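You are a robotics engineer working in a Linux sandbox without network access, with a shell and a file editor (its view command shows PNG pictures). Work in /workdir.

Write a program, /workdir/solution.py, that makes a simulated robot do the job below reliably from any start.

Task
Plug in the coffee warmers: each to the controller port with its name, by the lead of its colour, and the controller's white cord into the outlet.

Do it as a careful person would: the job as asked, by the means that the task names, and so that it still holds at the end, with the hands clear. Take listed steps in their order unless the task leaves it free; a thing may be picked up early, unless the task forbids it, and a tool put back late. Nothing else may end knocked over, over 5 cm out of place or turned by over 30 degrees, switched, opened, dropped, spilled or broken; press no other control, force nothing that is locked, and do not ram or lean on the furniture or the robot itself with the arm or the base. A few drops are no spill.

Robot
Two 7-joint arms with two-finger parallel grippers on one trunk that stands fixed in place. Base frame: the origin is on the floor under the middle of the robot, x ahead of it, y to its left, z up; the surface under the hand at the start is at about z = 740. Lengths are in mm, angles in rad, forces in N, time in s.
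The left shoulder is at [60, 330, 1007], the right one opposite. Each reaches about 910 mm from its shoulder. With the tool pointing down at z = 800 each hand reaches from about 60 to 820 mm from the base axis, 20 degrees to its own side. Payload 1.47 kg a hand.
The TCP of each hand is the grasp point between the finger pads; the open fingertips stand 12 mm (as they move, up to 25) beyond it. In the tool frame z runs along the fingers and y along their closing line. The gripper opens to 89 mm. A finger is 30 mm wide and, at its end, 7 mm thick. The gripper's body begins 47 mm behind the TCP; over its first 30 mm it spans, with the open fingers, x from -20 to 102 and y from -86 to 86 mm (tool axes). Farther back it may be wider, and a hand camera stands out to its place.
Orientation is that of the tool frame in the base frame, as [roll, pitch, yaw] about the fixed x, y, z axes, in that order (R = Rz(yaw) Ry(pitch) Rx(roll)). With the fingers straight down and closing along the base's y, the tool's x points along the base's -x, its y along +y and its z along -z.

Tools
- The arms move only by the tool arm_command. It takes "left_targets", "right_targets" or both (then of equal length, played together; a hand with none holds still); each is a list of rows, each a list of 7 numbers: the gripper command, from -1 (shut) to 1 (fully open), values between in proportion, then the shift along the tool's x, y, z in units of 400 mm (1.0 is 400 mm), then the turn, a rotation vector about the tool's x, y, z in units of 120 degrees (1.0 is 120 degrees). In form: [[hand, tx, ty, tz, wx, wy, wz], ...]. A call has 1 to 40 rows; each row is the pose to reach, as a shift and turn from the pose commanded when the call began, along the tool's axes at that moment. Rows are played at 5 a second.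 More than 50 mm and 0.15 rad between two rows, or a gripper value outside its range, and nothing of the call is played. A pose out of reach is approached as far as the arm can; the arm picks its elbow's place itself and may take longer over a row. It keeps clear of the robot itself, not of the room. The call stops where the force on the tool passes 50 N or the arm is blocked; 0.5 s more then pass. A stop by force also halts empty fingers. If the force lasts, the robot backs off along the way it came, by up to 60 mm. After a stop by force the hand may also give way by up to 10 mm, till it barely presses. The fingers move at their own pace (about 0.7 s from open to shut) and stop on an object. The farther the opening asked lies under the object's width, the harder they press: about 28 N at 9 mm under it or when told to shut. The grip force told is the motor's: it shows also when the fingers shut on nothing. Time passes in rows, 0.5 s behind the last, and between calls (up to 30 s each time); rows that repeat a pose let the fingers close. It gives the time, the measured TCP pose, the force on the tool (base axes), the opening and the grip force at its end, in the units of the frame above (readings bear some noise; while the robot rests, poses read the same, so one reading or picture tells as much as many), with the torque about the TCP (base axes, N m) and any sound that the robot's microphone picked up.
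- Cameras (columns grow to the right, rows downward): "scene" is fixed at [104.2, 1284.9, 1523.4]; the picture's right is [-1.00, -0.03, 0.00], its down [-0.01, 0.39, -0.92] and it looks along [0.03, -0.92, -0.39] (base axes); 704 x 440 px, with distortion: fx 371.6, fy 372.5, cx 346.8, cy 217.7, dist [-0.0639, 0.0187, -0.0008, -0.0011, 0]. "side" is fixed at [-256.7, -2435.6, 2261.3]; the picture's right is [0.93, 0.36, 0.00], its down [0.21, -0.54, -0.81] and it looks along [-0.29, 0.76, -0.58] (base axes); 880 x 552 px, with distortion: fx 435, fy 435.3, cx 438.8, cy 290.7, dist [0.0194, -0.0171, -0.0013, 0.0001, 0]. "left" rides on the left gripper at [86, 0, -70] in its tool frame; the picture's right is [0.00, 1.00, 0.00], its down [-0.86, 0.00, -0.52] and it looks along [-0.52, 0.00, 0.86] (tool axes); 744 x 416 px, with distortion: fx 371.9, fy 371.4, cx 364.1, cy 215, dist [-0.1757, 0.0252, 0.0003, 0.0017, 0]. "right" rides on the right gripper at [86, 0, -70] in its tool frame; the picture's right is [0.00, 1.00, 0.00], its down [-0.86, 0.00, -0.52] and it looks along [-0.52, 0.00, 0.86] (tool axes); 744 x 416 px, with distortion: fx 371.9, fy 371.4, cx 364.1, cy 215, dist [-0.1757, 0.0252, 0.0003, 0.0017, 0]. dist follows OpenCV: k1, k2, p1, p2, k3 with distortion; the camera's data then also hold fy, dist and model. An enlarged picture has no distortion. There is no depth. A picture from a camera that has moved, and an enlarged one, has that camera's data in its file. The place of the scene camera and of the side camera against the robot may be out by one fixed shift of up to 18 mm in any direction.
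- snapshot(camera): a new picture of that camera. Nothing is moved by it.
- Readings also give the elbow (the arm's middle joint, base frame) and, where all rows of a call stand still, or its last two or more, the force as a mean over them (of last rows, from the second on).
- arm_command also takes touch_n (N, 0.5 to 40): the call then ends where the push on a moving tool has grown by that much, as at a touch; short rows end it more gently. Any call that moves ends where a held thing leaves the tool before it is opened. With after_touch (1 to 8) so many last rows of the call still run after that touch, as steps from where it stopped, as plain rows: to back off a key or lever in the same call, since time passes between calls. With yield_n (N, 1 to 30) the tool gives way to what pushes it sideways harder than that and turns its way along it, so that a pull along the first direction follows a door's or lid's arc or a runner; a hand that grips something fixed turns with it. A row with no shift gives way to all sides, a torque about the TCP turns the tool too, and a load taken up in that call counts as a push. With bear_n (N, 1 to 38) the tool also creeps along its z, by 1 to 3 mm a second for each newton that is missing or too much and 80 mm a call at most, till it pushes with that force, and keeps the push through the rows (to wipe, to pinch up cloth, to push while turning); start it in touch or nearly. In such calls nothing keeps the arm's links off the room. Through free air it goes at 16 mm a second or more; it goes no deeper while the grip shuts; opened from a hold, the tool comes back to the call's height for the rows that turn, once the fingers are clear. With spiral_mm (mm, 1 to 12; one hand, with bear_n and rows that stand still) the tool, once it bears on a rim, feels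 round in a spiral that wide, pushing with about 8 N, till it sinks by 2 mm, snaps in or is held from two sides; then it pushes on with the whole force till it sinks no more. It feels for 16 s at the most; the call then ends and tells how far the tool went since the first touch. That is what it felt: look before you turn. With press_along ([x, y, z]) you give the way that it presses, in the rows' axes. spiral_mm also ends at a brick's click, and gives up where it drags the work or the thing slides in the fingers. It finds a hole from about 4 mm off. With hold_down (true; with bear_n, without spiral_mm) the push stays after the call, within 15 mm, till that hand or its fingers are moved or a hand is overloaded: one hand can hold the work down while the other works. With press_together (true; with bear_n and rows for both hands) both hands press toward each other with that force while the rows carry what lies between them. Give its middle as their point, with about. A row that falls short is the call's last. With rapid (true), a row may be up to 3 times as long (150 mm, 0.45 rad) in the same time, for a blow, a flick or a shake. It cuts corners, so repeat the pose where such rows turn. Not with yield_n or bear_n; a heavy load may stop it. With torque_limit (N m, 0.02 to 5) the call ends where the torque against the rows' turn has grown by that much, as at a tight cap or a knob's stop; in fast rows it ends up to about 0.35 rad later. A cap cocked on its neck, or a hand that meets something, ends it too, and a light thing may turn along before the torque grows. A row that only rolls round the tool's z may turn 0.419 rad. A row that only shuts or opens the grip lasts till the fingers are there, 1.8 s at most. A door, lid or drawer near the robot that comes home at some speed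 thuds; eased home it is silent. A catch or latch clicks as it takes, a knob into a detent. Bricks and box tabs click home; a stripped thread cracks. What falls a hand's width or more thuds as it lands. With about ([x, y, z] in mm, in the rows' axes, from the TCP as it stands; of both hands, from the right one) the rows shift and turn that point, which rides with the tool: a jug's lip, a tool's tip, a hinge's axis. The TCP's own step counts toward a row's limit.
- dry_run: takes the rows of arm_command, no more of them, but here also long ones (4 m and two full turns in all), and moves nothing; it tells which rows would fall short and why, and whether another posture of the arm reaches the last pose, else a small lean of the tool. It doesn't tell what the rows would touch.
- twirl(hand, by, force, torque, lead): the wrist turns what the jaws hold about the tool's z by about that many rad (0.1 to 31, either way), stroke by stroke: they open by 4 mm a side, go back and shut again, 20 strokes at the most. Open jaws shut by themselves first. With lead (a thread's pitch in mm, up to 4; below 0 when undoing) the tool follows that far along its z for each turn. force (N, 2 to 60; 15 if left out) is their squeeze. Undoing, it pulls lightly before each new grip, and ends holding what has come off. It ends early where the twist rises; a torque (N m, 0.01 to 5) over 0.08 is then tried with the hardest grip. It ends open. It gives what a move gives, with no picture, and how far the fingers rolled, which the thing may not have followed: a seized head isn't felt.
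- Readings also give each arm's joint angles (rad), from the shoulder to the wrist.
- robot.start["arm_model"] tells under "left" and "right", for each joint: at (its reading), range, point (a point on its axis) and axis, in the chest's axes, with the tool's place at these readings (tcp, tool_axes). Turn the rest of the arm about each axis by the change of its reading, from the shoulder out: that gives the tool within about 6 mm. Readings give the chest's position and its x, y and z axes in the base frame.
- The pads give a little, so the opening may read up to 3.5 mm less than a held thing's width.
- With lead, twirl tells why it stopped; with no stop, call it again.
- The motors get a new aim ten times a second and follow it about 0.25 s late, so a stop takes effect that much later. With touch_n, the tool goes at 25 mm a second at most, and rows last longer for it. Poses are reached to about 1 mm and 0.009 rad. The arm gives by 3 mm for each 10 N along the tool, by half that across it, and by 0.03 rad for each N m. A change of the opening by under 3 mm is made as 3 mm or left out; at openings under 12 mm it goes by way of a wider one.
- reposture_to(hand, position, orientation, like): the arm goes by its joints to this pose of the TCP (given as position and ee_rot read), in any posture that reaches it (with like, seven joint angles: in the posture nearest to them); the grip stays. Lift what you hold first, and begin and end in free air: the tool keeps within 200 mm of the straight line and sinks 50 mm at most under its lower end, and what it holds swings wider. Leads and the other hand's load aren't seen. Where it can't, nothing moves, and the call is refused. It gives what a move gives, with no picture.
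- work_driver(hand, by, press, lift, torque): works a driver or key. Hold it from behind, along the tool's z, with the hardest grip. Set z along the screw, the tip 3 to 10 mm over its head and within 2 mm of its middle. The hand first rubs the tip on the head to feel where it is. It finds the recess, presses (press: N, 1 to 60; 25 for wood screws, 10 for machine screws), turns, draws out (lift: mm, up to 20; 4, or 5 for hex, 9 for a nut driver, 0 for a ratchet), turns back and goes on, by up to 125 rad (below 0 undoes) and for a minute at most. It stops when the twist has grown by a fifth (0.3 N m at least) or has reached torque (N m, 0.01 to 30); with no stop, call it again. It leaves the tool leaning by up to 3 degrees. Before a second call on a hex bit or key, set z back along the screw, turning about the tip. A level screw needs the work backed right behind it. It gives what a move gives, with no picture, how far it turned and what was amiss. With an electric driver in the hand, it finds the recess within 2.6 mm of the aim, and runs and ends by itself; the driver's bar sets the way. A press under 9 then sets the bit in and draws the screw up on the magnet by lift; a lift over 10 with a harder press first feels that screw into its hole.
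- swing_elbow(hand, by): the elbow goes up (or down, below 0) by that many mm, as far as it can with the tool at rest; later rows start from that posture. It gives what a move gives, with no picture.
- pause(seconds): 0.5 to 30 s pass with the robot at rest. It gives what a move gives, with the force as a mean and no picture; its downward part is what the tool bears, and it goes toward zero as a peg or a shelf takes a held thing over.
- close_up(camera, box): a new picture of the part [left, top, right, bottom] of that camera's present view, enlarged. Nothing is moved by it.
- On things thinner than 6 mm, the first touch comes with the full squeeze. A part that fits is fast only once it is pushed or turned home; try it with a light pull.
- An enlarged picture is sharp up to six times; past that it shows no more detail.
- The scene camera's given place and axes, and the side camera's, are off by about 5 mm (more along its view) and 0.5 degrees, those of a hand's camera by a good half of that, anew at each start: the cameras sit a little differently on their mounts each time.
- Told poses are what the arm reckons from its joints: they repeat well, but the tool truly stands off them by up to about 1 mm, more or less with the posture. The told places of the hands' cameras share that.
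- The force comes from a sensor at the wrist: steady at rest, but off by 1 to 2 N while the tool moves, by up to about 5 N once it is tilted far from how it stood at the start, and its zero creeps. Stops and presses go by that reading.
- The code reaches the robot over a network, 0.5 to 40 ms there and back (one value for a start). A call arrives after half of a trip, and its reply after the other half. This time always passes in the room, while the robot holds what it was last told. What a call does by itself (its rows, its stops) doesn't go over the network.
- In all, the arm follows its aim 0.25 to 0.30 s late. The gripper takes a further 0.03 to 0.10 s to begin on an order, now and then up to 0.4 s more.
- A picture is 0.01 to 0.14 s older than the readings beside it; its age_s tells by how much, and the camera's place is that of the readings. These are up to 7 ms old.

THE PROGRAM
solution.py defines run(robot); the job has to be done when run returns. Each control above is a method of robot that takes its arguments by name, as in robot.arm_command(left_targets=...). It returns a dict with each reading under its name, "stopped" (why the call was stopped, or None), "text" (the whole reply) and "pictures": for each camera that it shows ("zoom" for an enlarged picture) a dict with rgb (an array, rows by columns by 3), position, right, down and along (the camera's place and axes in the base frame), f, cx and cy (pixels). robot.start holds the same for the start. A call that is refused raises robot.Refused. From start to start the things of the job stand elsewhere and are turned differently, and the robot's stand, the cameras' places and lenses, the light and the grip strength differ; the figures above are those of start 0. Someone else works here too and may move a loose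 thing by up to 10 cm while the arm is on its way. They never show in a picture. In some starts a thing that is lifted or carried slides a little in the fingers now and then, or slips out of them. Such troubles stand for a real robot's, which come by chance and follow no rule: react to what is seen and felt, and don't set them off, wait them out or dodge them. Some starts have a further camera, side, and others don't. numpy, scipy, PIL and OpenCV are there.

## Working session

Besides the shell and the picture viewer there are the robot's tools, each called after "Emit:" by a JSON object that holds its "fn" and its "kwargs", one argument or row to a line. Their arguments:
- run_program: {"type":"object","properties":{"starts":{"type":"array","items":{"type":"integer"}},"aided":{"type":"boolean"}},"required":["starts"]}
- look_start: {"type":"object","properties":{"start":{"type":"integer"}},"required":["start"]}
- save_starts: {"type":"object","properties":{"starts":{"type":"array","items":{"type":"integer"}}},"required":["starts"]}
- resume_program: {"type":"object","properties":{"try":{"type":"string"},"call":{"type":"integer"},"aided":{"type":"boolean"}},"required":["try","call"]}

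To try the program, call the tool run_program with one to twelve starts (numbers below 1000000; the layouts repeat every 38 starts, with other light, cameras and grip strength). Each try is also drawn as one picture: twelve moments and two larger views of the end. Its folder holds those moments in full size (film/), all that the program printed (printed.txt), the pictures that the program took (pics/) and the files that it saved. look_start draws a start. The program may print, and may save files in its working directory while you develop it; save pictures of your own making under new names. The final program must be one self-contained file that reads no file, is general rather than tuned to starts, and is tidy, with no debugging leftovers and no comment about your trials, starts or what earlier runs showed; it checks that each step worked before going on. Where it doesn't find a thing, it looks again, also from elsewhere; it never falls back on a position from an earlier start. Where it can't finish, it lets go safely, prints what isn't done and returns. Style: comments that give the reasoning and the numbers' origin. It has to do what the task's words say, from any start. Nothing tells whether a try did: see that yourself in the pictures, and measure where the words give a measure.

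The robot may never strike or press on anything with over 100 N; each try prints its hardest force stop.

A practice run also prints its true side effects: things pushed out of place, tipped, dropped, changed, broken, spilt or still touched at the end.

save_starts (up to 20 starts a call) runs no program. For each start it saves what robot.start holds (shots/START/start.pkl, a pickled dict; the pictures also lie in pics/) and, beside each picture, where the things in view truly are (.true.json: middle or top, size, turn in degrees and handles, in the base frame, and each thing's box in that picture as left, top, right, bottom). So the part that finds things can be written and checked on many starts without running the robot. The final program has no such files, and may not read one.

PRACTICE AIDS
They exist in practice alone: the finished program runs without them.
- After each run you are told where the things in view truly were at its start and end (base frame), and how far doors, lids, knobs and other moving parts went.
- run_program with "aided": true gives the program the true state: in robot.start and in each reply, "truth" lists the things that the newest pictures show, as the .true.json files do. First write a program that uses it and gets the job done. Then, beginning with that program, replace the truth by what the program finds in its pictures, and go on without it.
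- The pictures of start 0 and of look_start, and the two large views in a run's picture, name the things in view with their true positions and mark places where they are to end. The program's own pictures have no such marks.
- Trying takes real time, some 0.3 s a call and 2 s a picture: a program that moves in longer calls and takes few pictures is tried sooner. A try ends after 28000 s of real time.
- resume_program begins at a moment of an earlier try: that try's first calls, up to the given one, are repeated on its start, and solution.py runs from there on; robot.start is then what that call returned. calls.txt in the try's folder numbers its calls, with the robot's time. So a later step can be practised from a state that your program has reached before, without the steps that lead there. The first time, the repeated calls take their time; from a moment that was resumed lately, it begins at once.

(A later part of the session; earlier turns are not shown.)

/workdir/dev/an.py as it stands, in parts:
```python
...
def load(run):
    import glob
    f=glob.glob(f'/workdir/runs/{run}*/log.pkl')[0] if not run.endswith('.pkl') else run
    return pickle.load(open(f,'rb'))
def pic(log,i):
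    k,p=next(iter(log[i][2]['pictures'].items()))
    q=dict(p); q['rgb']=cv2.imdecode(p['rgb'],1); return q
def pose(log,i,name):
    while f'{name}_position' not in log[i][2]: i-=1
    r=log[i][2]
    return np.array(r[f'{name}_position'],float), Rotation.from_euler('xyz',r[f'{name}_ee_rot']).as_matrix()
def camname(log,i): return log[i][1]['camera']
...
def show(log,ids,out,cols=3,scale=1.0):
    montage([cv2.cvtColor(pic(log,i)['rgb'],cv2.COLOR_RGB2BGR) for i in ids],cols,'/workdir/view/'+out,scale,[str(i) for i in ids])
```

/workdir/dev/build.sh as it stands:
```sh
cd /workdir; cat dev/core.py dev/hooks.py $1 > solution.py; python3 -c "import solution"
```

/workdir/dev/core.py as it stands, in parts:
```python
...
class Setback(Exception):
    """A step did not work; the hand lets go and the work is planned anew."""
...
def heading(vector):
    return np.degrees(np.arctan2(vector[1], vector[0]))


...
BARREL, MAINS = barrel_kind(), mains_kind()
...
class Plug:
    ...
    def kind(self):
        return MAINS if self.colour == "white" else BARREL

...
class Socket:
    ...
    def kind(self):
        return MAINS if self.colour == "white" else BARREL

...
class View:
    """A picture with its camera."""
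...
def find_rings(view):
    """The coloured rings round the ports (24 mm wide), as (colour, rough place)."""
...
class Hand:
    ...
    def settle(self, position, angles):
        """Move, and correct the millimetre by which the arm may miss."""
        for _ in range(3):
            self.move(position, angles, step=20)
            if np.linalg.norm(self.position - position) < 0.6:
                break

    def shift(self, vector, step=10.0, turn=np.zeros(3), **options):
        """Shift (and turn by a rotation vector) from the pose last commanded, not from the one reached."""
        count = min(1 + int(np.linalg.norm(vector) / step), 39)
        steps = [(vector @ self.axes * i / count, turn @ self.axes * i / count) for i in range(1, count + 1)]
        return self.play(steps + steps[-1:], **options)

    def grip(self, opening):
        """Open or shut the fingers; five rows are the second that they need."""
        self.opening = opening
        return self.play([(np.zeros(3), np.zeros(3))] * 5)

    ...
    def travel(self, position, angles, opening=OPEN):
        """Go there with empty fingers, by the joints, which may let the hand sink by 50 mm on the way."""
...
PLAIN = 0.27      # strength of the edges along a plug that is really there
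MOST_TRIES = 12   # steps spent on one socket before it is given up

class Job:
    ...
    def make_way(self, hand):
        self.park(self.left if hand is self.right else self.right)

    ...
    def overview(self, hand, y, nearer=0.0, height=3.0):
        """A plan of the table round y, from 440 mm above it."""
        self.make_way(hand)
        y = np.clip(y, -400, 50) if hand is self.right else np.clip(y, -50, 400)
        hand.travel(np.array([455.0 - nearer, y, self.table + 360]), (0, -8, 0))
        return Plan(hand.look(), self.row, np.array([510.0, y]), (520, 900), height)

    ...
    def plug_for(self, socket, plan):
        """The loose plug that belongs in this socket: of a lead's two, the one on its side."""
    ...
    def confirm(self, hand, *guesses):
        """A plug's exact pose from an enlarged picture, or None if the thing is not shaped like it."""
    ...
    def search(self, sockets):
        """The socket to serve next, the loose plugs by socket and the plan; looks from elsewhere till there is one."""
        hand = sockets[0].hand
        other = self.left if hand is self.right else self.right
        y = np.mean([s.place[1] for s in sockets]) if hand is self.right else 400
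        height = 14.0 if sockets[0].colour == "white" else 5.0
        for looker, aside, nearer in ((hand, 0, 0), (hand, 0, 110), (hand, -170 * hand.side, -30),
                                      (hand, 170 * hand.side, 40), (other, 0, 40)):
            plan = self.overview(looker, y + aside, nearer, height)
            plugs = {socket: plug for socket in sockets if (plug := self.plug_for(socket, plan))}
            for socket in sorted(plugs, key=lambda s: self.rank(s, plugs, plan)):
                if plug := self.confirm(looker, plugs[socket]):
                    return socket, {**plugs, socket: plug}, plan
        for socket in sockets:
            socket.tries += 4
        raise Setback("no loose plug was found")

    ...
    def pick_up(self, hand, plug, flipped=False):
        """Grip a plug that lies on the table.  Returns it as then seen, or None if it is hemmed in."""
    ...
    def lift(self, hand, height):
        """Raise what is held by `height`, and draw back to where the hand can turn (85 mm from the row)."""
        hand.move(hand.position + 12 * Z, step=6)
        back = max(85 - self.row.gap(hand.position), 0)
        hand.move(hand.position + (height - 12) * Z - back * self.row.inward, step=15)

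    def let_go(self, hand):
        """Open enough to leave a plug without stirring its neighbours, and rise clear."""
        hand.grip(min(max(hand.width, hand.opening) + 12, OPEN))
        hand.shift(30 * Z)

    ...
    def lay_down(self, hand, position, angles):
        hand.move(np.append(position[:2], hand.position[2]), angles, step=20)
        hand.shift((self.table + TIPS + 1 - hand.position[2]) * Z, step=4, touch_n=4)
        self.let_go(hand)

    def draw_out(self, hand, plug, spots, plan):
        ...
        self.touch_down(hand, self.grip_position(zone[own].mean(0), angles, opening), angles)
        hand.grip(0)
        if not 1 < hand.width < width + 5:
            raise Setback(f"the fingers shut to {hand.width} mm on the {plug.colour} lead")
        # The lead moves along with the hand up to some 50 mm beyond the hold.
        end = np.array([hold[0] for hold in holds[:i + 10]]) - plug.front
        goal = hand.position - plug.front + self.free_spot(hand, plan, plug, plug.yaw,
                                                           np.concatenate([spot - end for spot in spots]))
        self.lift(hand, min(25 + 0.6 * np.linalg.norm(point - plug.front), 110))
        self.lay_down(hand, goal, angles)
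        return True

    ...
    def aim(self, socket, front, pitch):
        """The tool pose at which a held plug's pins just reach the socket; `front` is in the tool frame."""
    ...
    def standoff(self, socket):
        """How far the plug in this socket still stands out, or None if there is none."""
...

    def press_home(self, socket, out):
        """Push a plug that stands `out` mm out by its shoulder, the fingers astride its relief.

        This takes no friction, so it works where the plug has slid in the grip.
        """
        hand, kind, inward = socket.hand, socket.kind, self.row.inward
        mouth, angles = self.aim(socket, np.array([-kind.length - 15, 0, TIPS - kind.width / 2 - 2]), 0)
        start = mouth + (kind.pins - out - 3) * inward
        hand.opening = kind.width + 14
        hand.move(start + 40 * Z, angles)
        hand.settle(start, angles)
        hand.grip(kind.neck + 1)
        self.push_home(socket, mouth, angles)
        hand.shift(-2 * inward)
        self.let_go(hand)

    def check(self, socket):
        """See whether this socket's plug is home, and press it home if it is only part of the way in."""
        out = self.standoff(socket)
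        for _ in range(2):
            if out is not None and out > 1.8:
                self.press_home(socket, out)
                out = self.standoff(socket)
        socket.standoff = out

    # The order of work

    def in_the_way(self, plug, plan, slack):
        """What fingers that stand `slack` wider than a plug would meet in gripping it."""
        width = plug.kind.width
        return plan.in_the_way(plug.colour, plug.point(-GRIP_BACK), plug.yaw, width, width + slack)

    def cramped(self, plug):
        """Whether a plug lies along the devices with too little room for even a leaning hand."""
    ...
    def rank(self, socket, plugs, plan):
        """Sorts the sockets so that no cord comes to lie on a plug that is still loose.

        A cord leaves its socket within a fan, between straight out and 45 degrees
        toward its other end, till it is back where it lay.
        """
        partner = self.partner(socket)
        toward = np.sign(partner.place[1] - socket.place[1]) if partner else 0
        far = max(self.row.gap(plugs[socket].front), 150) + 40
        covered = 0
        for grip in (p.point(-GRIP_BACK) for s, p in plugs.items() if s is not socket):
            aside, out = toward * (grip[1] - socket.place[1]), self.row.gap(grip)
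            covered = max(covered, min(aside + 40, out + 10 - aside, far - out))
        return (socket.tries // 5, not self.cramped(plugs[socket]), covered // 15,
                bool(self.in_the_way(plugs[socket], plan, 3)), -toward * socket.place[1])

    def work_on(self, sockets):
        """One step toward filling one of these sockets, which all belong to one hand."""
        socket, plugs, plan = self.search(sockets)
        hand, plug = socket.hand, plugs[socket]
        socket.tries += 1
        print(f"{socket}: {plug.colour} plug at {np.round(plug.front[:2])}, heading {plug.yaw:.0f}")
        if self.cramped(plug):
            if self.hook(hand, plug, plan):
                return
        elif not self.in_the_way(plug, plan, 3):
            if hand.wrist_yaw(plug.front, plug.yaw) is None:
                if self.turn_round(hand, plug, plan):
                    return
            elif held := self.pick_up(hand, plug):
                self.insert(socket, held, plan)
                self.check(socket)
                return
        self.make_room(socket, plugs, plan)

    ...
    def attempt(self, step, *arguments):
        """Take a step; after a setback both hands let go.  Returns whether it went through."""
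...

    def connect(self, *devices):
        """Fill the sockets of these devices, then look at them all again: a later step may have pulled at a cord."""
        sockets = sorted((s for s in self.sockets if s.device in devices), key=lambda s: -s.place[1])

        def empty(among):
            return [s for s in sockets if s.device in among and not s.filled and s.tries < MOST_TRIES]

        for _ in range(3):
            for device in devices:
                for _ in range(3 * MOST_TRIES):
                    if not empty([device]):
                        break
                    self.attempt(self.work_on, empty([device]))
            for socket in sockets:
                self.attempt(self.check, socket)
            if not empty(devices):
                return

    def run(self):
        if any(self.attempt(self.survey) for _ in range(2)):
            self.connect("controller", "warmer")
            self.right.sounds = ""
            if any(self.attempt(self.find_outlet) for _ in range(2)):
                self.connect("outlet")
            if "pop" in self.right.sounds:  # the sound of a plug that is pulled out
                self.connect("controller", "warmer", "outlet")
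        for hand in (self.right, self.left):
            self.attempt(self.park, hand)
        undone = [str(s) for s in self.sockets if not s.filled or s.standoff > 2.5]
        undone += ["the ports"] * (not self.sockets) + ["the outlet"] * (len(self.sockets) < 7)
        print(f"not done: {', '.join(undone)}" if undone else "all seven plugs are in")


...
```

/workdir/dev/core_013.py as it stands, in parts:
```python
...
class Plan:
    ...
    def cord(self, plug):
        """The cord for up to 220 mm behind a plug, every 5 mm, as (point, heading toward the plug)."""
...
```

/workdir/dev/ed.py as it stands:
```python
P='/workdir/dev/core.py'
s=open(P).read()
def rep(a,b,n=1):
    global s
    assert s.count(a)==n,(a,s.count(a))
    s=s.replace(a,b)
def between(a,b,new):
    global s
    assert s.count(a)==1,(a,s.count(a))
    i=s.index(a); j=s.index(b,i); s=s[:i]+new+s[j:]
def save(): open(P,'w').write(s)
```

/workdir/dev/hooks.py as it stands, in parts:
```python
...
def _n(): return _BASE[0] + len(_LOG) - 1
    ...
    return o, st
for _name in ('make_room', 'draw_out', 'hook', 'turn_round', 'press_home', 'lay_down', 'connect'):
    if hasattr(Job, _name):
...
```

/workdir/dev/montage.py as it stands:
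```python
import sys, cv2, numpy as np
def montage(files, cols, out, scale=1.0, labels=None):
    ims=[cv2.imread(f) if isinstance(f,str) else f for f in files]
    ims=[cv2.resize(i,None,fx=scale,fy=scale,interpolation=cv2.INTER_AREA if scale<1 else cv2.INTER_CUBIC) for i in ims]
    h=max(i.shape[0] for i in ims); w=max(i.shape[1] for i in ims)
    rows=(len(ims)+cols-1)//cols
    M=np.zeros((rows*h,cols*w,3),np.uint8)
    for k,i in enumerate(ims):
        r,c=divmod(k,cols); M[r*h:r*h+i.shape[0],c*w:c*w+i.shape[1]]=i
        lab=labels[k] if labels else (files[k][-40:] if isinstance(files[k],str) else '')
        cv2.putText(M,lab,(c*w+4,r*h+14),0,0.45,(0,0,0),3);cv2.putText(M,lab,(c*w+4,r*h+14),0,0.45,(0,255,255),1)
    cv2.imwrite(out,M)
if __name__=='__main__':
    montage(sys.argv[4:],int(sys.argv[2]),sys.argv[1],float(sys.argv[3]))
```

```bash
cd /workdir && for s in 38 39 41 47; do echo "== $s"; grep -A1 "inject " runs/015_start$s/trace.txt | grep -B1 white | grep -v '^--' | cut -c1-200; grep -E "standoff" runs/015_start$s/trace.txt | awk '{printf "%s ", $NF}'; echo; done; grep -B6 -A5 "press_home" runs/015_start47/trace.txt | cut -c1-200; grep -h "heard\|stopped" runs/01[45]*/trace.txt | cut -c1-200
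```

```text
== 38
    [inject 444] drop in move 2 at [ 597. -290.  818.]
      truth [('white mains plug', [621.0, -291.0, 754.0], -78.0, 90)]
    [inject 464] drop in move 3 at [ 613. -275.  819.]
      truth [('white mains plug', [622.0, -285.0, 754.0], -79.0, 90)]
    [inject 483] drop in move 2 at [ 610. -287.  801.]
      truth [('white mains plug', [620.0, -291.0, 754.0], -80.0, 90)]
0.3 0.3 0.3 0.1 0.6 -0.2 -0.3 -0.1 0.8 0.1 -0.5 0.7 -0.5 -0.5 
== 39
    [inject 447] drop in move 2 at [ 564. -202.  819.]
      truth [('white mains plug', [579.0, -197.0, 754.0], -83.0, 90)]
    [inject 470] drop in move 3 at [ 562. -224.  820.]
      truth [('white mains plug', [571.0, -239.0, 754.0], -98.0, 90)]
    [inject 490] drop in move 2 at [ 561. -238.  801.]
      truth [('white mains plug', [578.0, -238.0, 754.0], -93.0, 90)]
-0.3 -0.9 -0.1 0.2 0.9 1.3 0.2 0.8 0.8 0.1 -1.6 0.5 -0.3 -0.5 
== 41
    [inject 476] drop in move 2 at [ 589. -413.  818.]
      truth [('white mains plug', [610.0, -413.0, 754.0], -89.0, 90)]
    [inject 496] drop in move 3 at [ 612. -374.  820.]
      truth [('white mains plug', [609.0, -388.0, 754.0], -85.0, 90)]
    [inject 515] drop in move 2 at [ 596. -388.  802.]
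      truth [('white mains plug', [621.0, -387.0, 754.0], -76.0, 90)]
0.4 0.6 -0.3 0.7 0.8 0.1 -0.0 0.6 -0.0 0.3 0.4 -0.4 0.3 0.3 
== 47
    [inject 516] drop in move 2 at [ 566. -388.  818.]
      truth [('white mains plug', [582.0, -383.0, 754.0], -79.0, 90)]
    [inject 538] drop in move 3 at [ 563. -424.  820.]
      truth [('white mains plug', [584.0, -423.0, 754.0], -86.0, 90)]
    [inject 557] drop in move 2 at [ 568. -423.  801.]
      truth [('white mains plug', [584.0, -423.0, 754.0], -84.0, 90)]
-0.4 -0.7 0.4 1.0 1.8 -2.0 0.8 1.3 2.0 -2.1 0.7 -0.2 -0.3 0.2 -0.2 -0.1 
    [touch 338] 0.0 angles [29.2  0.  -0. ]
    [behind 344] [ 0.8  0.   0.6 -0. ] strength 0.45 err [-0.9 -1.1  0.3] tilt 90
    held at [-22.6   0.   18.6] pitch -0.0
    push 3.1/-1 3.3/4 4.3/6 5.0/8 5.8/12 8.2/9 10.0/9*(0.4,0.1) 10.4/13 10.4/18 10.4/22 10.2/7 10.0/2
    [behind 363] [ 1.6  0.3 -0.3 -1.2] strength 0.41 err [-3.1 -0.6  0.5] tilt 91
    standoff the warmer's DECAF port 1.8
    [press_home 363]
    push 9.8/-0 10.7/2 10.9/8 11.0/11 11.0/15 11.0/20 11.1/22 11.1/26 11.3/30 11.3/34 11.4/36 11.4/40 11.4/43 10.5/15 10.0/7 10.1/5 10.1/3 10.0/2
    [behind 389] [4.6 0.7 0.5 3.1] strength 0.38 err [ 0.9 -1.2  0.1] tilt 89
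    standoff the warmer's DECAF port -2.0
[call 389]
      rank green gap 278 y 225 yaw 71 [0.0, 1.0, 0.0, 0.0] 
--
    [behind 448] [ 2.9 -0.4 -0.5 -2.9] strength 0.41 err [-1.3 -1.5  0.2] tilt 89
    standoff the warmer's REGULAR port 0.8
    [behind 450] [ 2.6  0.2 -0.7 -3.1] strength 0.41 err [-1.5 -0.9  0. ] tilt 89
    standoff the warmer's REGULAR port 1.3
    [behind 452] [ 1.7  1.1 -0.5 -2. ] strength 0.39 err [-2.1 -0.8  0.5] tilt 89
    standoff the warmer's DECAF port 2.0
    [press_home 452]
    push 9.9/0 10.4/2 10.6/6 11.0/10 11.1/15 11.0/19 11.1/22 11.2/26 11.2/30 11.3/34 11.3/37 11.4/41 11.4/44 10.3/15 10.2/7 10.4/4 10.2/2
    [behind 477] [4.8 0.9 0.5 2.7] strength 0.38 err [ 1.  -1.  -0.8] tilt 88
    standoff the warmer's DECAF port -2.1
    [behind 479] [ 2.6 -0.8 -0.2 -1.1] strength 0.39 err [-3.1 -1.3  0.3] tilt 90
    standoff the warmer's HOT WATER port 0.7
```

View /workdir/runs/015_start47/film.png

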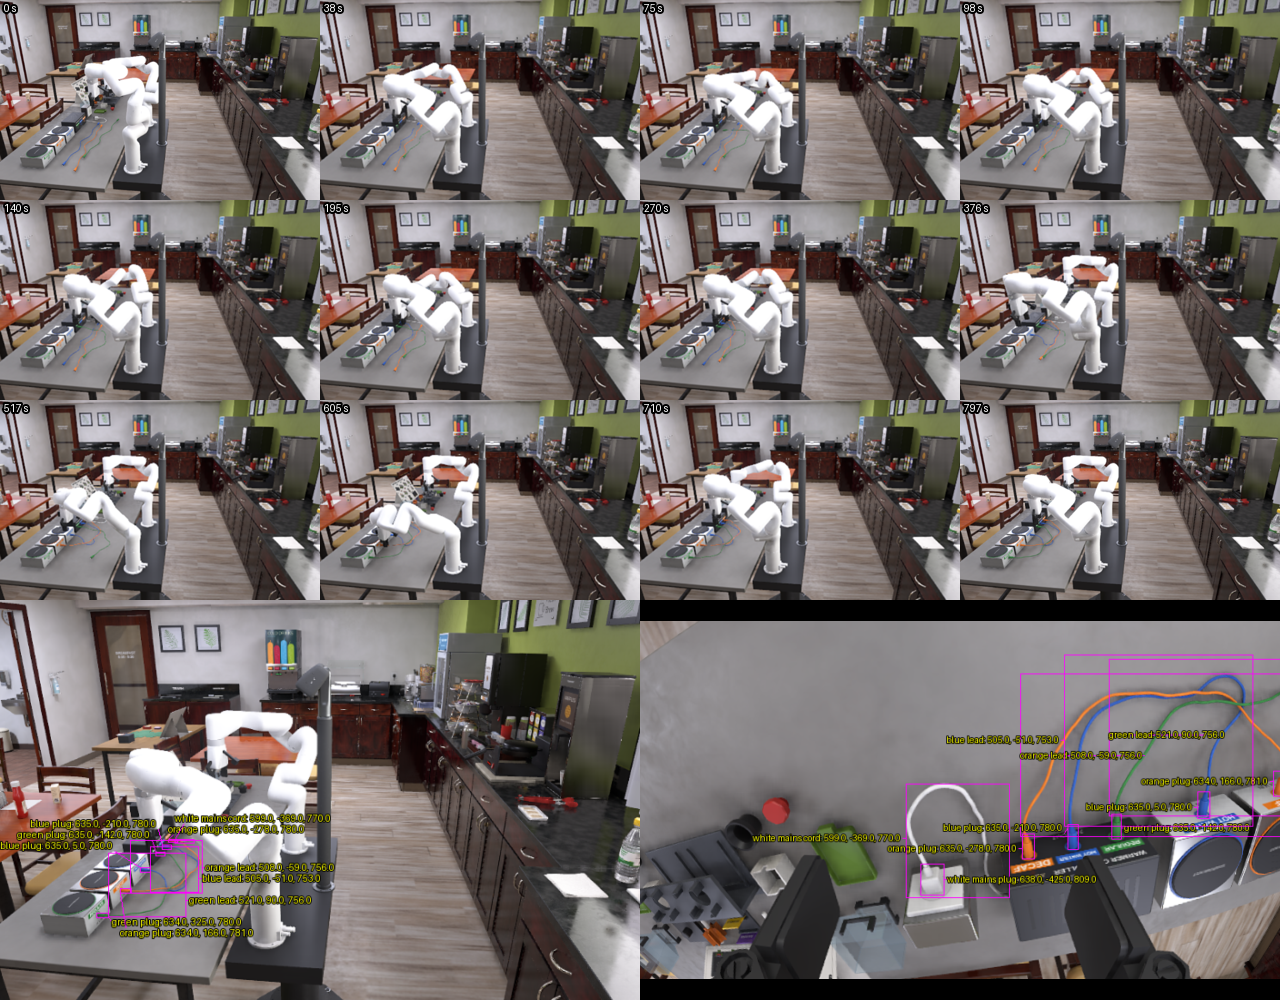

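```bash
cd /workdir && cat > /tmp/e.py <<'E'
from ed import *
import ed
between('    def check(self, socket):','    # The order of work','''    def check(self, socket, snapped):
        """See whether this socket's plug is home, and press it home if it is only part of the way in.

        The camera tells that to 2 mm, so a plug that was heard to snap in gets the benefit of the doubt.
        """
        socket.standoff = self.standoff(socket)
        for _ in range(2):
            if socket.filled and socket.standoff > (HOME if snapped else HOME / 2):
                self.press_home(socket)
                socket.standoff, snapped = self.standoff(socket), True

''')
rep('''    def press_home(self, socket, out):
        """Push a plug that stands `out` mm out by its shoulder, the fingers astride its relief.
''','''    def press_home(self, socket):
        """Push a plug home by its shoulder, the fingers astride its relief.
''')
rep('(kind.pins - out - 3) * inward','(kind.pins - socket.standoff - 3) * inward')
rep('''                self.check(socket)
                return
''','''                self.check(socket, "snap" in hand.sounds)
                return
''')
rep('''MOST_TRIES = 12''','''HOME = 3.5        # a plug that is home never seems to stand out farther
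MOST_TRIES = 12''')
rep('''        self.lift(hand, min(25 + 0.6 * np.linalg.norm(point - plug.front), 110))
''','''        # A barrel plug is lifted over its neighbours; the mains plug is dragged, so that it stays upright.
        self.lift(hand, min(25 + 0.6 * np.linalg.norm(point - plug.front), 110) if plug.kind is BARREL else 20)
''')
between('    def connect(self, *devices):','        for hand in (self.right, self.left):\n            self.attempt(self.park','''    def empty(self):
        """The sockets to serve next: those of the first device that has any left."""
        for device in ("controller", "warmer", "outlet"):
            if sockets := [s for s in self.sockets if s.device == device and not s.filled and s.tries < MOST_TRIES]:
                return sockets
        return []

    def fill(self):
        while sockets := self.empty():
            if not self.attempt(self.work_on, sockets):
                for socket in sockets:
                    socket.tries += 1

    def popped(self):
        """Whether a plug was heard to come out: a later step may have pulled at its cord."""
        return "pop" in self.left.sounds + self.right.sounds

    def inspect(self):
        for socket in sorted(self.sockets, key=lambda s: -s.place[1]):
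            self.attempt(self.check, socket, not self.popped())

    def run(self):
        if any(self.attempt(self.survey) for _ in range(2)):
            self.fill()
            if self.popped():
                self.inspect()
                self.fill()
            any(self.attempt(self.find_outlet) for _ in range(2))
            for _ in range(3):
                self.fill()
                self.inspect()
                if not self.empty():
                    break
''')
rep('s.standoff > 2.5]','s.standoff > HOME]')
rep('''MOST_TRIES = 12   # steps spent on one socket before it is given up''','''MOST_TRIES = 20   # steps and setbacks spent on one socket before it is given up''')
rep('''        for socket in sockets:
            socket.tries += 4
''','''        for socket in sockets:
            socket.tries += 5
''')
rep('socket.tries // 5,','socket.tries // 6,')
save()
E
dev/py /tmp/e.py && sed -i "s/, 'connect')/, 'inspect')/" dev/hooks.py && cat > dev/inject2.py <<'E'

# dev-only fault injection: plugs left pointing the wrong way, plugs pulled out again
_rng = np.random.default_rng(int(_tm.time()))
_seen = {}
_ins = Job.insert
def _insert(s, socket, plug, plan):
    hand = socket.hand
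    if hand not in _seen and socket.kind is BARREL:
        _seen[hand] = 1
        s.lift(hand, 30); yaw = heading(hand.position - hand.shoulder) - 20 * hand.side
        s.lay_down(hand, np.array([min(hand.position[0], s.row.origin[0] - 150), hand.position[1] - 60 * hand.side, 0]), (yaw, 0, 0))
        plan = s.overview(hand, hand.position[1]); plug = s.confirm(hand, s.plug_for(socket, plan))
        if s.pick_up(hand, plug, flipped=True):
            s.lift(hand, 30); turn = -hand.side * _rng.uniform(80, 150)
            s.lay_down(hand, hand.position - 50 * hand.side * Y, (hand.angles[0] + turn, 0, 0))
        raise Setback('injected turn')
    return _ins(s, socket, plug, plan)
Job.insert = _insert
_fill = Job.fill
def _fill2(s):
    _fill(s)
    if 'pulled' in _seen: return
    _seen['pulled'] = 1
    for dev, far in zip(_rng.permutation(['controller', 'warmer']), (6, 25)):
        k = _rng.choice([k for k in s.sockets if k.device == dev]); hand = k.hand; s.make_way(hand)
        mouth, angles = s.aim(k, np.array([-23., 0, 18]), 0); p = mouth + 9.5 * X
        hand.travel(p + 40 * Z, angles, 24); hand.settle(p, angles); hand.grip(0)
        hand.shift(-(far + 5) * X, step=2); print(f'    [inject {_n()}] pulled {k} by', np.round(p - hand.position, 1)); s.let_go(hand)
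Job.fill = _fill2
E
sh dev/build.sh dev/inject2.py && python3 -c "import solution"
```

```text
(no output)
```

Emit:
{"fn": "run_program", "kwargs": {
  "starts": [43,46,48,77],
  "aided": true
}}

```text
start 43: the program ran to its end; ended at 720 s after 549 calls; force stops 0; side effects: none; picture: runs/016_start43/film.png
truly, at the start (base frame, mm): green lead middle [417.0, 64.0, 743.0]; green plug middle [403.0, 371.0, 746.0], turned -2.0 degrees; green plug middle [421.0, -244.0, 746.0], turned -164.0 degrees; orange lead middle [415.0, 144.0, 743.0]; orange plug middle [477.0, 454.0, 746.0], turned -7.0 degrees; orange plug middle [342.0, -162.0, 746.0], turned 170.0 degrees; blue lead middle [530.0, 134.0, 743.0]; blue plug middle [549.0, 445.0, 746.0], turned -11.0 degrees; blue plug middle [513.0, -178.0, 746.0], turned 180.0 degrees; white mains cord middle [569.0, -259.0, 746.0]; white mains plug middle [529.0, -329.0, 754.0], turned -96.0 degrees
truly, at the end (base frame, mm): green lead middle [520.0, 195.0, 757.0]; green plug middle [635.0, 425.0, 780.0], turned 63.0 degrees; green plug middle [635.0, -42.0, 779.0], turned -93.0 degrees; orange lead middle [512.0, 41.0, 755.0]; orange plug middle [635.0, 265.0, 780.0], turned -16.0 degrees; orange plug middle [635.0, -178.0, 780.0], turned -132.0 degrees; blue lead middle [496.0, 45.0, 753.0]; blue plug middle [635.0, 105.0, 780.0], turned -22.0 degrees; blue plug middle [635.0, -110.0, 780.0], turned -125.0 degrees; white mains cord middle [600.0, -261.0, 769.0]; white mains plug middle [637.0, -325.0, 809.0], turned -90.0 degrees; red knob middle [485.0, -535.0, 754.0], turned -90.0 degrees; catch pan middle [598.0, -475.0, 751.0], turned -90.0 degrees; black chute middle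 [505.0, -615.0, 759.0], turned -90.0 degrees
setback: injected turn
setback: injected turn
    [ 339 heard: pop ]
    [ 351 heard: pop ]
    [hook 419] green
all seven plugs are in
[cpu] 22 pics 98

start 46: the program ran to its end; ended at 730 s after 539 calls; force stops 0; side effects: none; picture: runs/016_start46/film.png
truly, at the start (base frame, mm): green lead middle [464.0, -17.0, 743.0]; green plug middle [448.0, 297.0, 746.0], turned 0.0 degrees; green plug middle [480.0, -330.0, 746.0], turned -173.0 degrees; orange lead middle [515.0, -18.0, 743.0]; orange plug middle [483.0, 296.0, 746.0], turned -8.0 degrees; orange plug middle [548.0, -331.0, 747.0], turned -83.0 degrees; blue lead middle [592.0, 84.0, 743.0]; blue plug middle [596.0, 396.0, 746.0], turned -9.0 degrees; blue plug middle [589.0, -228.0, 746.0], turned -178.0 degrees; white mains cord middle [631.0, -311.0, 746.0]; white mains plug middle [631.0, -367.0, 754.0], turned -93.0 degrees
truly, at the end (base frame, mm): green lead middle [568.0, 139.0, 755.0]; green plug middle [685.0, 375.0, 780.0], turned -160.0 degrees; green plug middle [685.0, -92.0, 780.0], turned -117.0 degrees; orange lead middle [564.0, -9.0, 756.0]; orange plug middle [685.0, 215.0, 780.0], turned 33.0 degrees; orange plug middle [685.0, -228.0, 780.0], turned 175.0 degrees; blue lead middle [545.0, -6.0, 752.0]; blue plug middle [685.0, 56.0, 779.0], turned -85.0 degrees; blue plug middle [685.0, -160.0, 780.0], turned -55.0 degrees; white mains cord middle [649.0, -324.0, 771.0]; white mains plug middle [688.0, -375.0, 809.0], turned -90.0 degrees; red knob middle [535.0, -585.0, 754.0], turned -90.0 degrees
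setback: injected turn
setback: injected turn
    [ 335 heard: pop ]
    [ 346 heard: pop ]
    [hook 413] green
all seven plugs are in
[cpu] 22 pics 98

start 48: the program ran to its end; ended at 910 s after 657 calls; force stops 0; side effects: none; picture: runs/016_start48/film.png
truly, at the start (base frame, mm): green lead middle [572.0, 173.0, 744.0]; green plug middle [580.0, 482.0, 746.0], turned -5.0 degrees; green plug middle [572.0, -135.0, 748.0], turned -178.0 degrees; orange lead middle [427.0, 64.0, 743.0]; orange plug middle [478.0, 376.0, 746.0], turned -25.0 degrees; orange plug middle [377.0, -248.0, 746.0], turned 173.0 degrees; blue lead middle [591.0, 37.0, 743.0]; blue plug middle [614.0, 343.0, 746.0], turned -29.0 degrees; blue plug middle [572.0, -271.0, 747.0], turned -91.0 degrees; white mains cord middle [633.0, -265.0, 746.0]; white mains plug middle [636.0, -335.0, 754.0], turned -96.0 degrees
truly, at the end (base frame, mm): green lead middle [572.0, 180.0, 760.0]; green plug middle [685.0, 425.0, 780.0], turned -147.0 degrees; green plug middle [685.0, -42.0, 780.0], turned -93.0 degrees; orange lead middle [565.0, 52.0, 756.0]; orange plug middle [685.0, 265.0, 780.0], turned -61.0 degrees; orange plug middle [685.0, -178.0, 780.0], turned -139.0 degrees; blue lead middle [551.0, 21.0, 753.0]; blue plug middle [685.0, 105.0, 780.0], turned -89.0 degrees; blue plug middle [685.0, -110.0, 780.0], turned -82.0 degrees; white mains cord middle [649.0, -270.0, 769.0]; white mains plug middle [687.0, -325.0, 809.0], turned -90.0 degrees; red knob middle [535.0, -535.0, 754.0], turned -90.0 degrees; catch pan middle [647.0, -475.0, 751.0], turned -90.0 degrees
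    [draw_out 44] green
    [draw_out 67] green
setback: injected turn
setback: injected turn
    [turn_round 273] blue
    [ 407 heard: pop ]
    [ 419 heard: pop ]
    [draw_out 446] blue
    [hook 507] green
    [draw_out 525] green
all seven plugs are in
[cpu] 24 pics 116

start 77: the program ran to its end; ended at 400 s after 312 calls; force stops 0; side effects: none; picture: runs/016_start77/film.png
truly, at the start (base frame, mm): green lead middle [401.0, 154.0, 743.0]; green plug middle [435.0, 465.0, 746.0], turned -9.0 degrees; green plug middle [367.0, -158.0, 746.0], turned 178.0 degrees; orange lead middle [496.0, 274.0, 743.0]; orange plug middle [501.0, 590.0, 746.0], turned -16.0 degrees; orange plug middle [493.0, -42.0, 746.0], turned -179.0 degrees; blue lead middle [538.0, 250.0, 743.0]; blue plug middle [541.0, 562.0, 746.0], turned -8.0 degrees; blue plug middle [535.0, -61.0, 746.0], turned -177.0 degrees; white mains cord middle [580.0, -148.0, 746.0]; white mains plug middle [574.0, -201.0, 754.0], turned -89.0 degrees; catch pan middle [598.0, -375.0, 751.0], turned -90.0 degrees; red knob middle [485.0, -435.0, 754.0], turned -90.0 degrees
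truly, at the end (base frame, mm): green lead middle [418.0, 195.0, 748.0]; green plug middle [432.0, 439.0, 746.0], turned 149.0 degrees; green plug middle [635.0, 58.0, 780.0], turned -92.0 degrees; orange lead middle [513.0, 174.0, 749.0]; orange plug middle [500.0, 490.0, 746.0], turned 179.0 degrees; orange plug middle [635.0, -78.0, 780.0], turned -51.0 degrees; blue lead middle [503.0, 227.0, 751.0]; blue plug middle [509.0, 504.0, 759.0], turned 156.0 degrees; blue plug middle [635.0, -10.0, 780.0], turned -30.0 degrees; white mains cord middle [580.0, -148.0, 746.0]; white mains plug middle [574.0, -201.0, 754.0], turned -89.0 degrees; red knob middle [485.0, -435.0, 754.0], turned -90.0 degrees; black chute middle [505.0, -515.0, 759.0], turned -90.0 degrees; catch pan middle [598.0, -375.0, 751.0], turned -90.0 degrees; wheel housing middle [605.0, -515.0, 760.0], turned -90.0 degrees
setback: the six ports were not found
setback: injected turn
AttributeError: 'NoneType' object has no attribute 'kind'
[cpu] 8 pics 66
```

```bash
cd /workdir && head -5 runs/016_start77/trace.txt | cut -c1-220; tail -42 runs/016_start77/trace.txt | cut -c1-170; cat > /tmp/s.py <<'E'
from an import *
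import pickle
L=load('016_start77'); st=pickle.load(open('/workdir/runs/016_start77/states.pkl','rb')); s=st[min(st)]
ids=[i for i in range(1,min(st)) if L[i][0]=='snapshot']
for i in ids:
    n=camname(L,i); p,R=pose(L,i,n); h=s['hands'][n]
    v=View(pic(L,i),R@np.array(h['camera_shift']),h['gains'])
    print(i,n,np.round(p),[(c,np.round(q).tolist()) for c,q in find_rings(v)])
show(L,ids[2:8],'a.png',2)
last=[i for i in range(len(L)) if L[i][2]['pictures']][-3:]
show(L,last,'b.png',2)
E
dev/py /tmp/s.py
```

```text
setback: the six ports were not found
[cal] [4.  1.3 0.4] [ 2.7  2.3 -1.9] row [650.1 178.1 740.6] 0.17 call 125
[sockets] oc[650.7 -77.4 780.6] ow[649.4 365.8 780.7] gc[651.   58.4 780.3] gw[649.3 525.5 780.6] bc[650.5  -9.6 780.4] bw[649.5 205.8 780.7]
[call 125]
      rank orange gap 158 y -34 yaw -90 [0.0, 1.0, 4.0, 0.0] 
      rank blue gap 107 y 555 yaw 88 [0.0, 1.0, 0.0, 0.0] 
    [lying 291] [542.1 577.9 747.5] yaw 88.6 pitch -1.1 met 0.93 err [ 0.1 -0.7  1.9] tilt 90
the warmer's HOT WATER port: blue plug at [542. 578.], heading 89
    [lying 295] [541.8 577.  746.7] yaw 89.4 pitch -1.8 met 0.96 err [-0.8 -0.7  1.2] tilt 90
    [lying 295] [541.8 576.9 746.7] yaw 89.4 pitch -2.5 met 0.98 err [-0.8 -0.7  1.3] tilt 90
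    [touch 300] -0.4 angles [89.4  0.  -0. ]
    [lay_down 303]
    [lying 312] [500.2 487.8 747. ] yaw -119.6 pitch -0.2 met 0.26 err [  2.8   0.4 -11.9] tilt 90
Traceback (most recent call last):
  File "solution.py", line 1372, in run
    try: _run(_Proxy(robot))
         ~~~~^^^^^^^^^^^^^^^
  File "solution.py", line 1275, in run
    Job(robot).run()
    ~~~~~~~~~~~~~~^^
  File "solution.py", line 1257, in run
    self.fill()
    ~~~~~~~~~^^
  File "solution.py", line 1407, in _fill2
    _fill(s)
    ~~~~~^^^
  File "solution.py", line 1243, in fill
    if not self.attempt(self.work_on, sockets):
           ~~~~~~~~~~~~^^^^^^^^^^^^^^^^^^^^^^^
  File "solution.py", line 1226, in attempt
    step(*arguments)
    ~~~~^^^^^^^^^^^^
  File "solution.py", line 1368, in _work
    print(f'[call {_BASE[0] + len(_LOG)-1}]'); return _wo(s, k)
                                                      ~~~^^^^^^
  File "solution.py", line 1211, in work_on
    self.insert(socket, held, plan)
    ~~~~~~~~~~~^^^^^^^^^^^^^^^^^^^^
  File "solution.py", line 1399, in _insert
    if s.pick_up(hand, plug, flipped=True):
       ~~~~~~~~~^^^^^^^^^^^^^^^^^^^^^^^^^^
  File "solution.py", line 885, in pick_up
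    kind = plug.kind
           ^^^^^^^^^
AttributeError: 'NoneType' object has no attribute 'kind'

[cpu] 8 pics 66
3 left [330. 230. 950.] [('blue', [650.0, 205.0, 780.0])]
6 right [ 331. -230.  950.] []
11 right [ 530. -180.  904.] [('green', [651.0, 58.0, 780.0])]
15 right [529.  -0. 904.] [('green', [652.0, 58.0, 780.0]), ('blue', [653.0, 206.0, 780.0])]
21 left [530. 170. 905.] [('green', [649.0, 59.0, 780.0]), ('blue', [649.0, 205.0, 780.0])]
25 left [529. 381. 906.] [('orange', [649.0, 366.0, 780.0]), ('green', [650.0, 526.0, 780.0]), ('blue', [649.0, 206.0, 780.0])]
31 right [ 570. -280.  905.] []
35 right [570. -90. 905.] [('green', [651.0, 58.0, 780.0]), ('blue', [652.0, 206.0, 780.0])]
41 left [570.  80. 905.] [('green', [650.0, 58.0, 780.0]), ('blue', [650.0, 205.0, 780.0]), ('blue', [650.0, -10.0, 780.0])]
45 left [570. 280. 905.] [('orange', [649.0, 365.0, 780.0]), ('green', [649.0, 59.0, 780.0]), ('blue', [649.0, 206.0, 780.0])]
49 left [570. 461. 905.] [('orange', [649.0, 366.0, 780.0]), ('green', [649.0, 525.0, 780.0])]
55 right [ 470. -230.  905.] []
59 right [470. -50. 905.] [('blue', [653.0, 206.0, 780.0])]
65 left [470. 130. 906.] [('green', [649.0, 58.0, 780.0]), ('blue', [649.0, 205.0, 780.0])]
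69 left [471. 400. 905.] [('green', [649.0, 525.0, 780.0]), ('blue', [648.0, 206.0, 780.0])]
73 left [330. 231. 950.] []
76 right [ 331. -231.  950.] []
81 right [ 530. -180.  905.] [('green', [651.0, 58.0, 780.0])]
85 right [530.  -0. 905.] [('green', [652.0, 58.0, 780.0]), ('blue', [652.0, 206.0, 780.0])]
91 left [529. 171. 905.] [('orange', [649.0, 365.0, 780.0]), ('green', [649.0, 59.0, 780.0]), ('blue', [649.0, 205.0, 780.0])]
95 left [529. 380. 905.] [('orange', [649.0, 365.0, 780.0]), ('green', [649.0, 526.0, 780.0]), ('blue', [648.0, 206.0, 780.0])]
101 right [ 570. -280.  905.] []
105 right [569. -90. 905.] [('orange', [651.0, -78.0, 780.0]), ('green', [652.0, 59.0, 780.0]), ('blue', [653.0, 207.0, 780.0]), ('blue', [652.0, -10.0, 780.0])]
```

View /workdir/view/a.png

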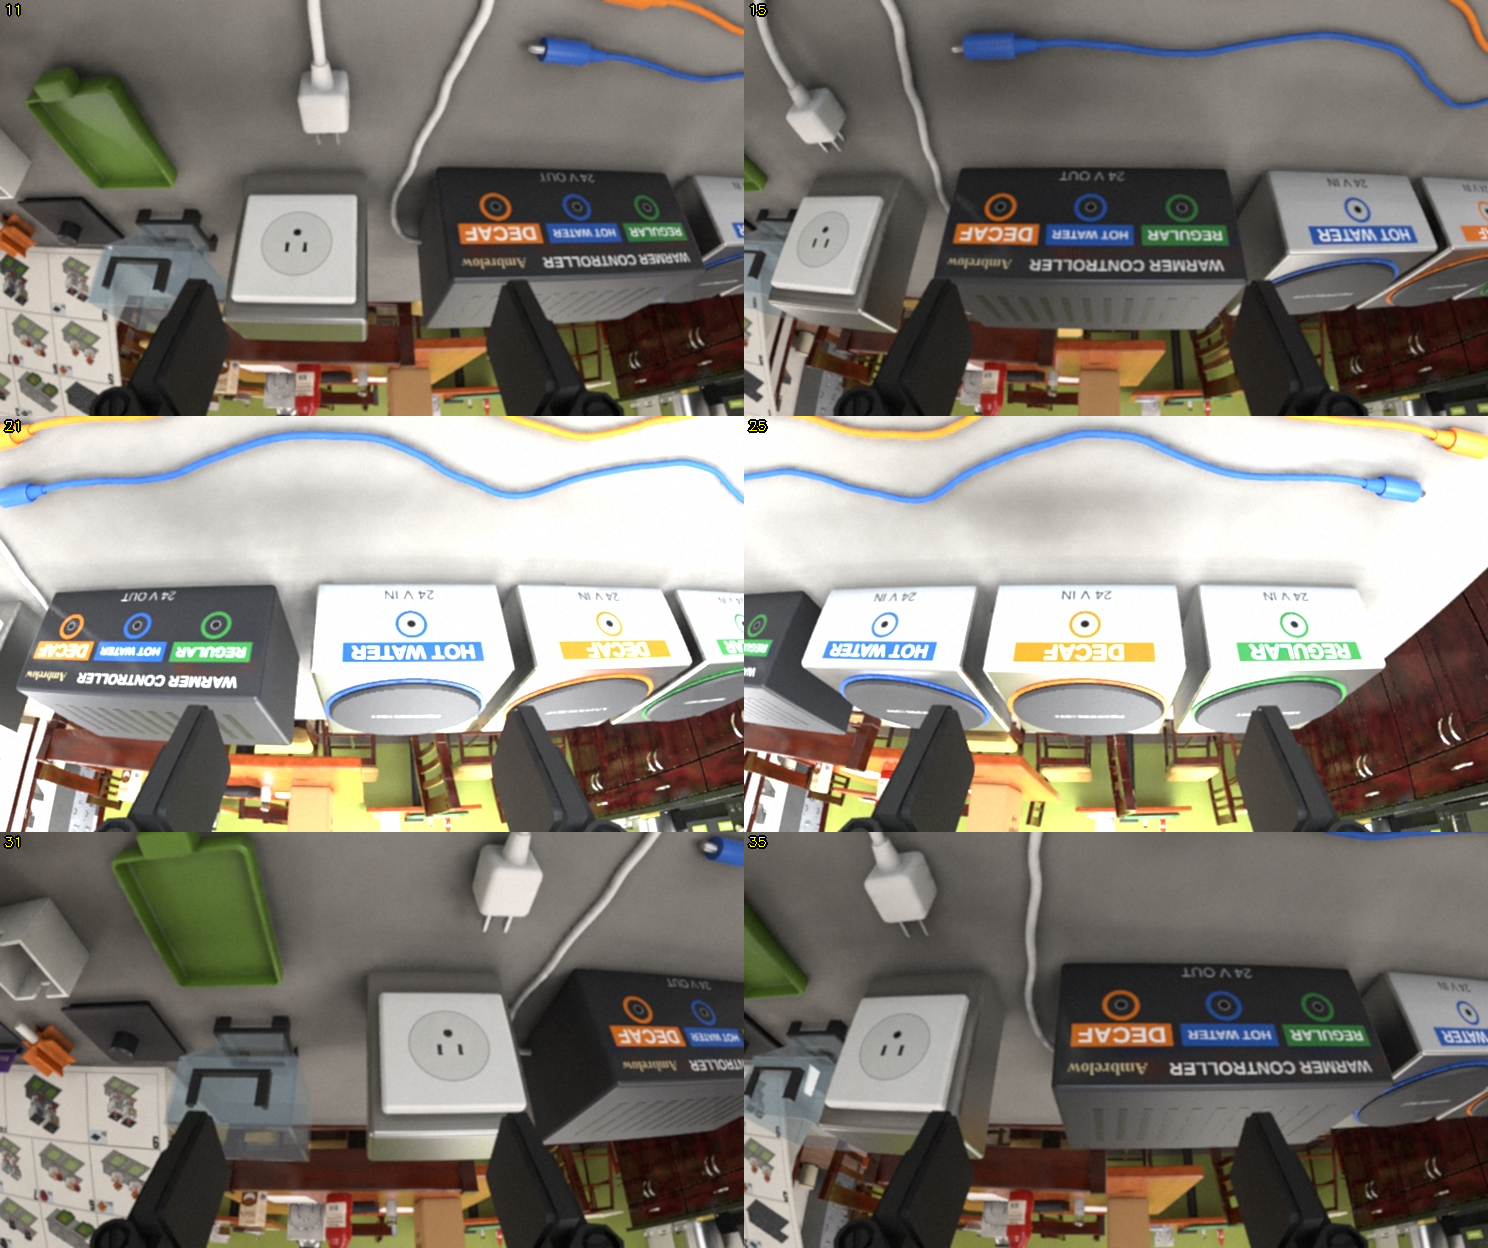

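View /workdir/view/b.png

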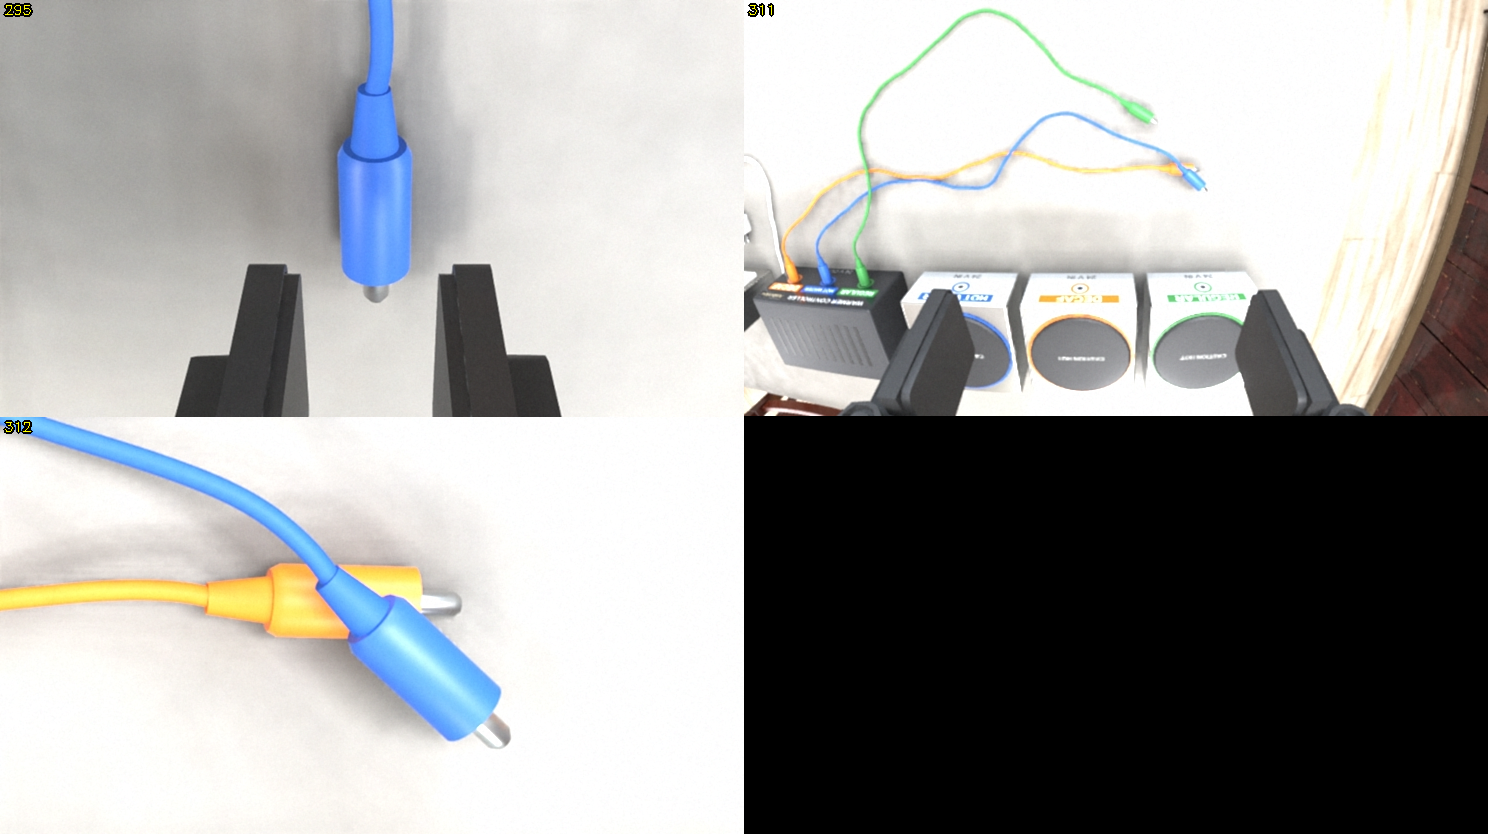

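Emit:
{"fn": "save_starts", "kwargs": {
  "starts": [76,77,78,79,80,81,82,83,84,85,86,87,114,115,116,117,118,119,120,121]
}}

```text
shots/76: start.pkl, pics/000_scene.true.json, pics/000_right.true.json, pics/000_left.true.json, pics/000_side.true.json
shots/77: start.pkl, pics/000_scene.true.json, pics/000_right.true.json, pics/000_left.true.json, pics/000_side.true.json
shots/78: start.pkl, pics/000_scene.true.json, pics/000_right.true.json, pics/000_left.true.json, pics/000_side.true.json
shots/79: start.pkl, pics/000_scene.true.json, pics/000_right.true.json, pics/000_left.true.json, pics/000_side.true.json
shots/80: start.pkl, pics/000_scene.true.json, pics/000_right.true.json, pics/000_left.true.json, pics/000_side.true.json
shots/81: start.pkl, pics/000_scene.true.json, pics/000_right.true.json, pics/000_left.true.json, pics/000_side.true.json
shots/82: start.pkl, pics/000_scene.true.json, pics/000_right.true.json, pics/000_left.true.json, pics/000_side.true.json
shots/83: start.pkl, pics/000_scene.true.json, pics/000_right.true.json, pics/000_left.true.json, pics/000_side.true.json
shots/84: start.pkl, pics/000_scene.true.json, pics/000_right.true.json, pics/000_left.true.json, pics/000_side.true.json
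shots/85: start.pkl, pics/000_scene.true.json, pics/000_right.true.json, pics/000_left.true.json, pics/000_side.true.json
shots/86: start.pkl, pics/000_scene.true.json, pics/000_right.true.json, pics/000_left.true.json, pics/000_side.true.json
shots/87: start.pkl, pics/000_scene.true.json, pics/000_right.true.json, pics/000_left.true.json, pics/000_side.true.json
shots/114: start.pkl, pics/000_scene.true.json, pics/000_right.true.json, pics/000_left.true.json, pics/000_side.true.json
shots/115: start.pkl, pics/000_scene.true.json, pics/000_right.true.json, pics/000_left.true.json, pics/000_side.true.json
shots/116: start.pkl, pics/000_scene.true.json, pics/000_right.true.json, pics/000_left.true.json, pics/000_side.true.json
shots/117: start.pkl, pics/000_scene.true.json, pics/000_right.true.json, pics/000_left.true.json, pics/000_side.true.json
shots/118: start.pkl, pics/000_scene.true.json, pics/000_right.true.json, pics/000_left.true.json, pics/000_side.true.json
shots/119: start.pkl, pics/000_scene.true.json, pics/000_right.true.json, pics/000_left.true.json, pics/000_side.true.json
shots/120: start.pkl, pics/000_scene.true.json, pics/000_right.true.json, pics/000_left.true.json, pics/000_side.true.json
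shots/121: start.pkl, pics/000_scene.true.json, pics/000_right.true.json, pics/000_left.true.json, pics/000_side.true.json
```

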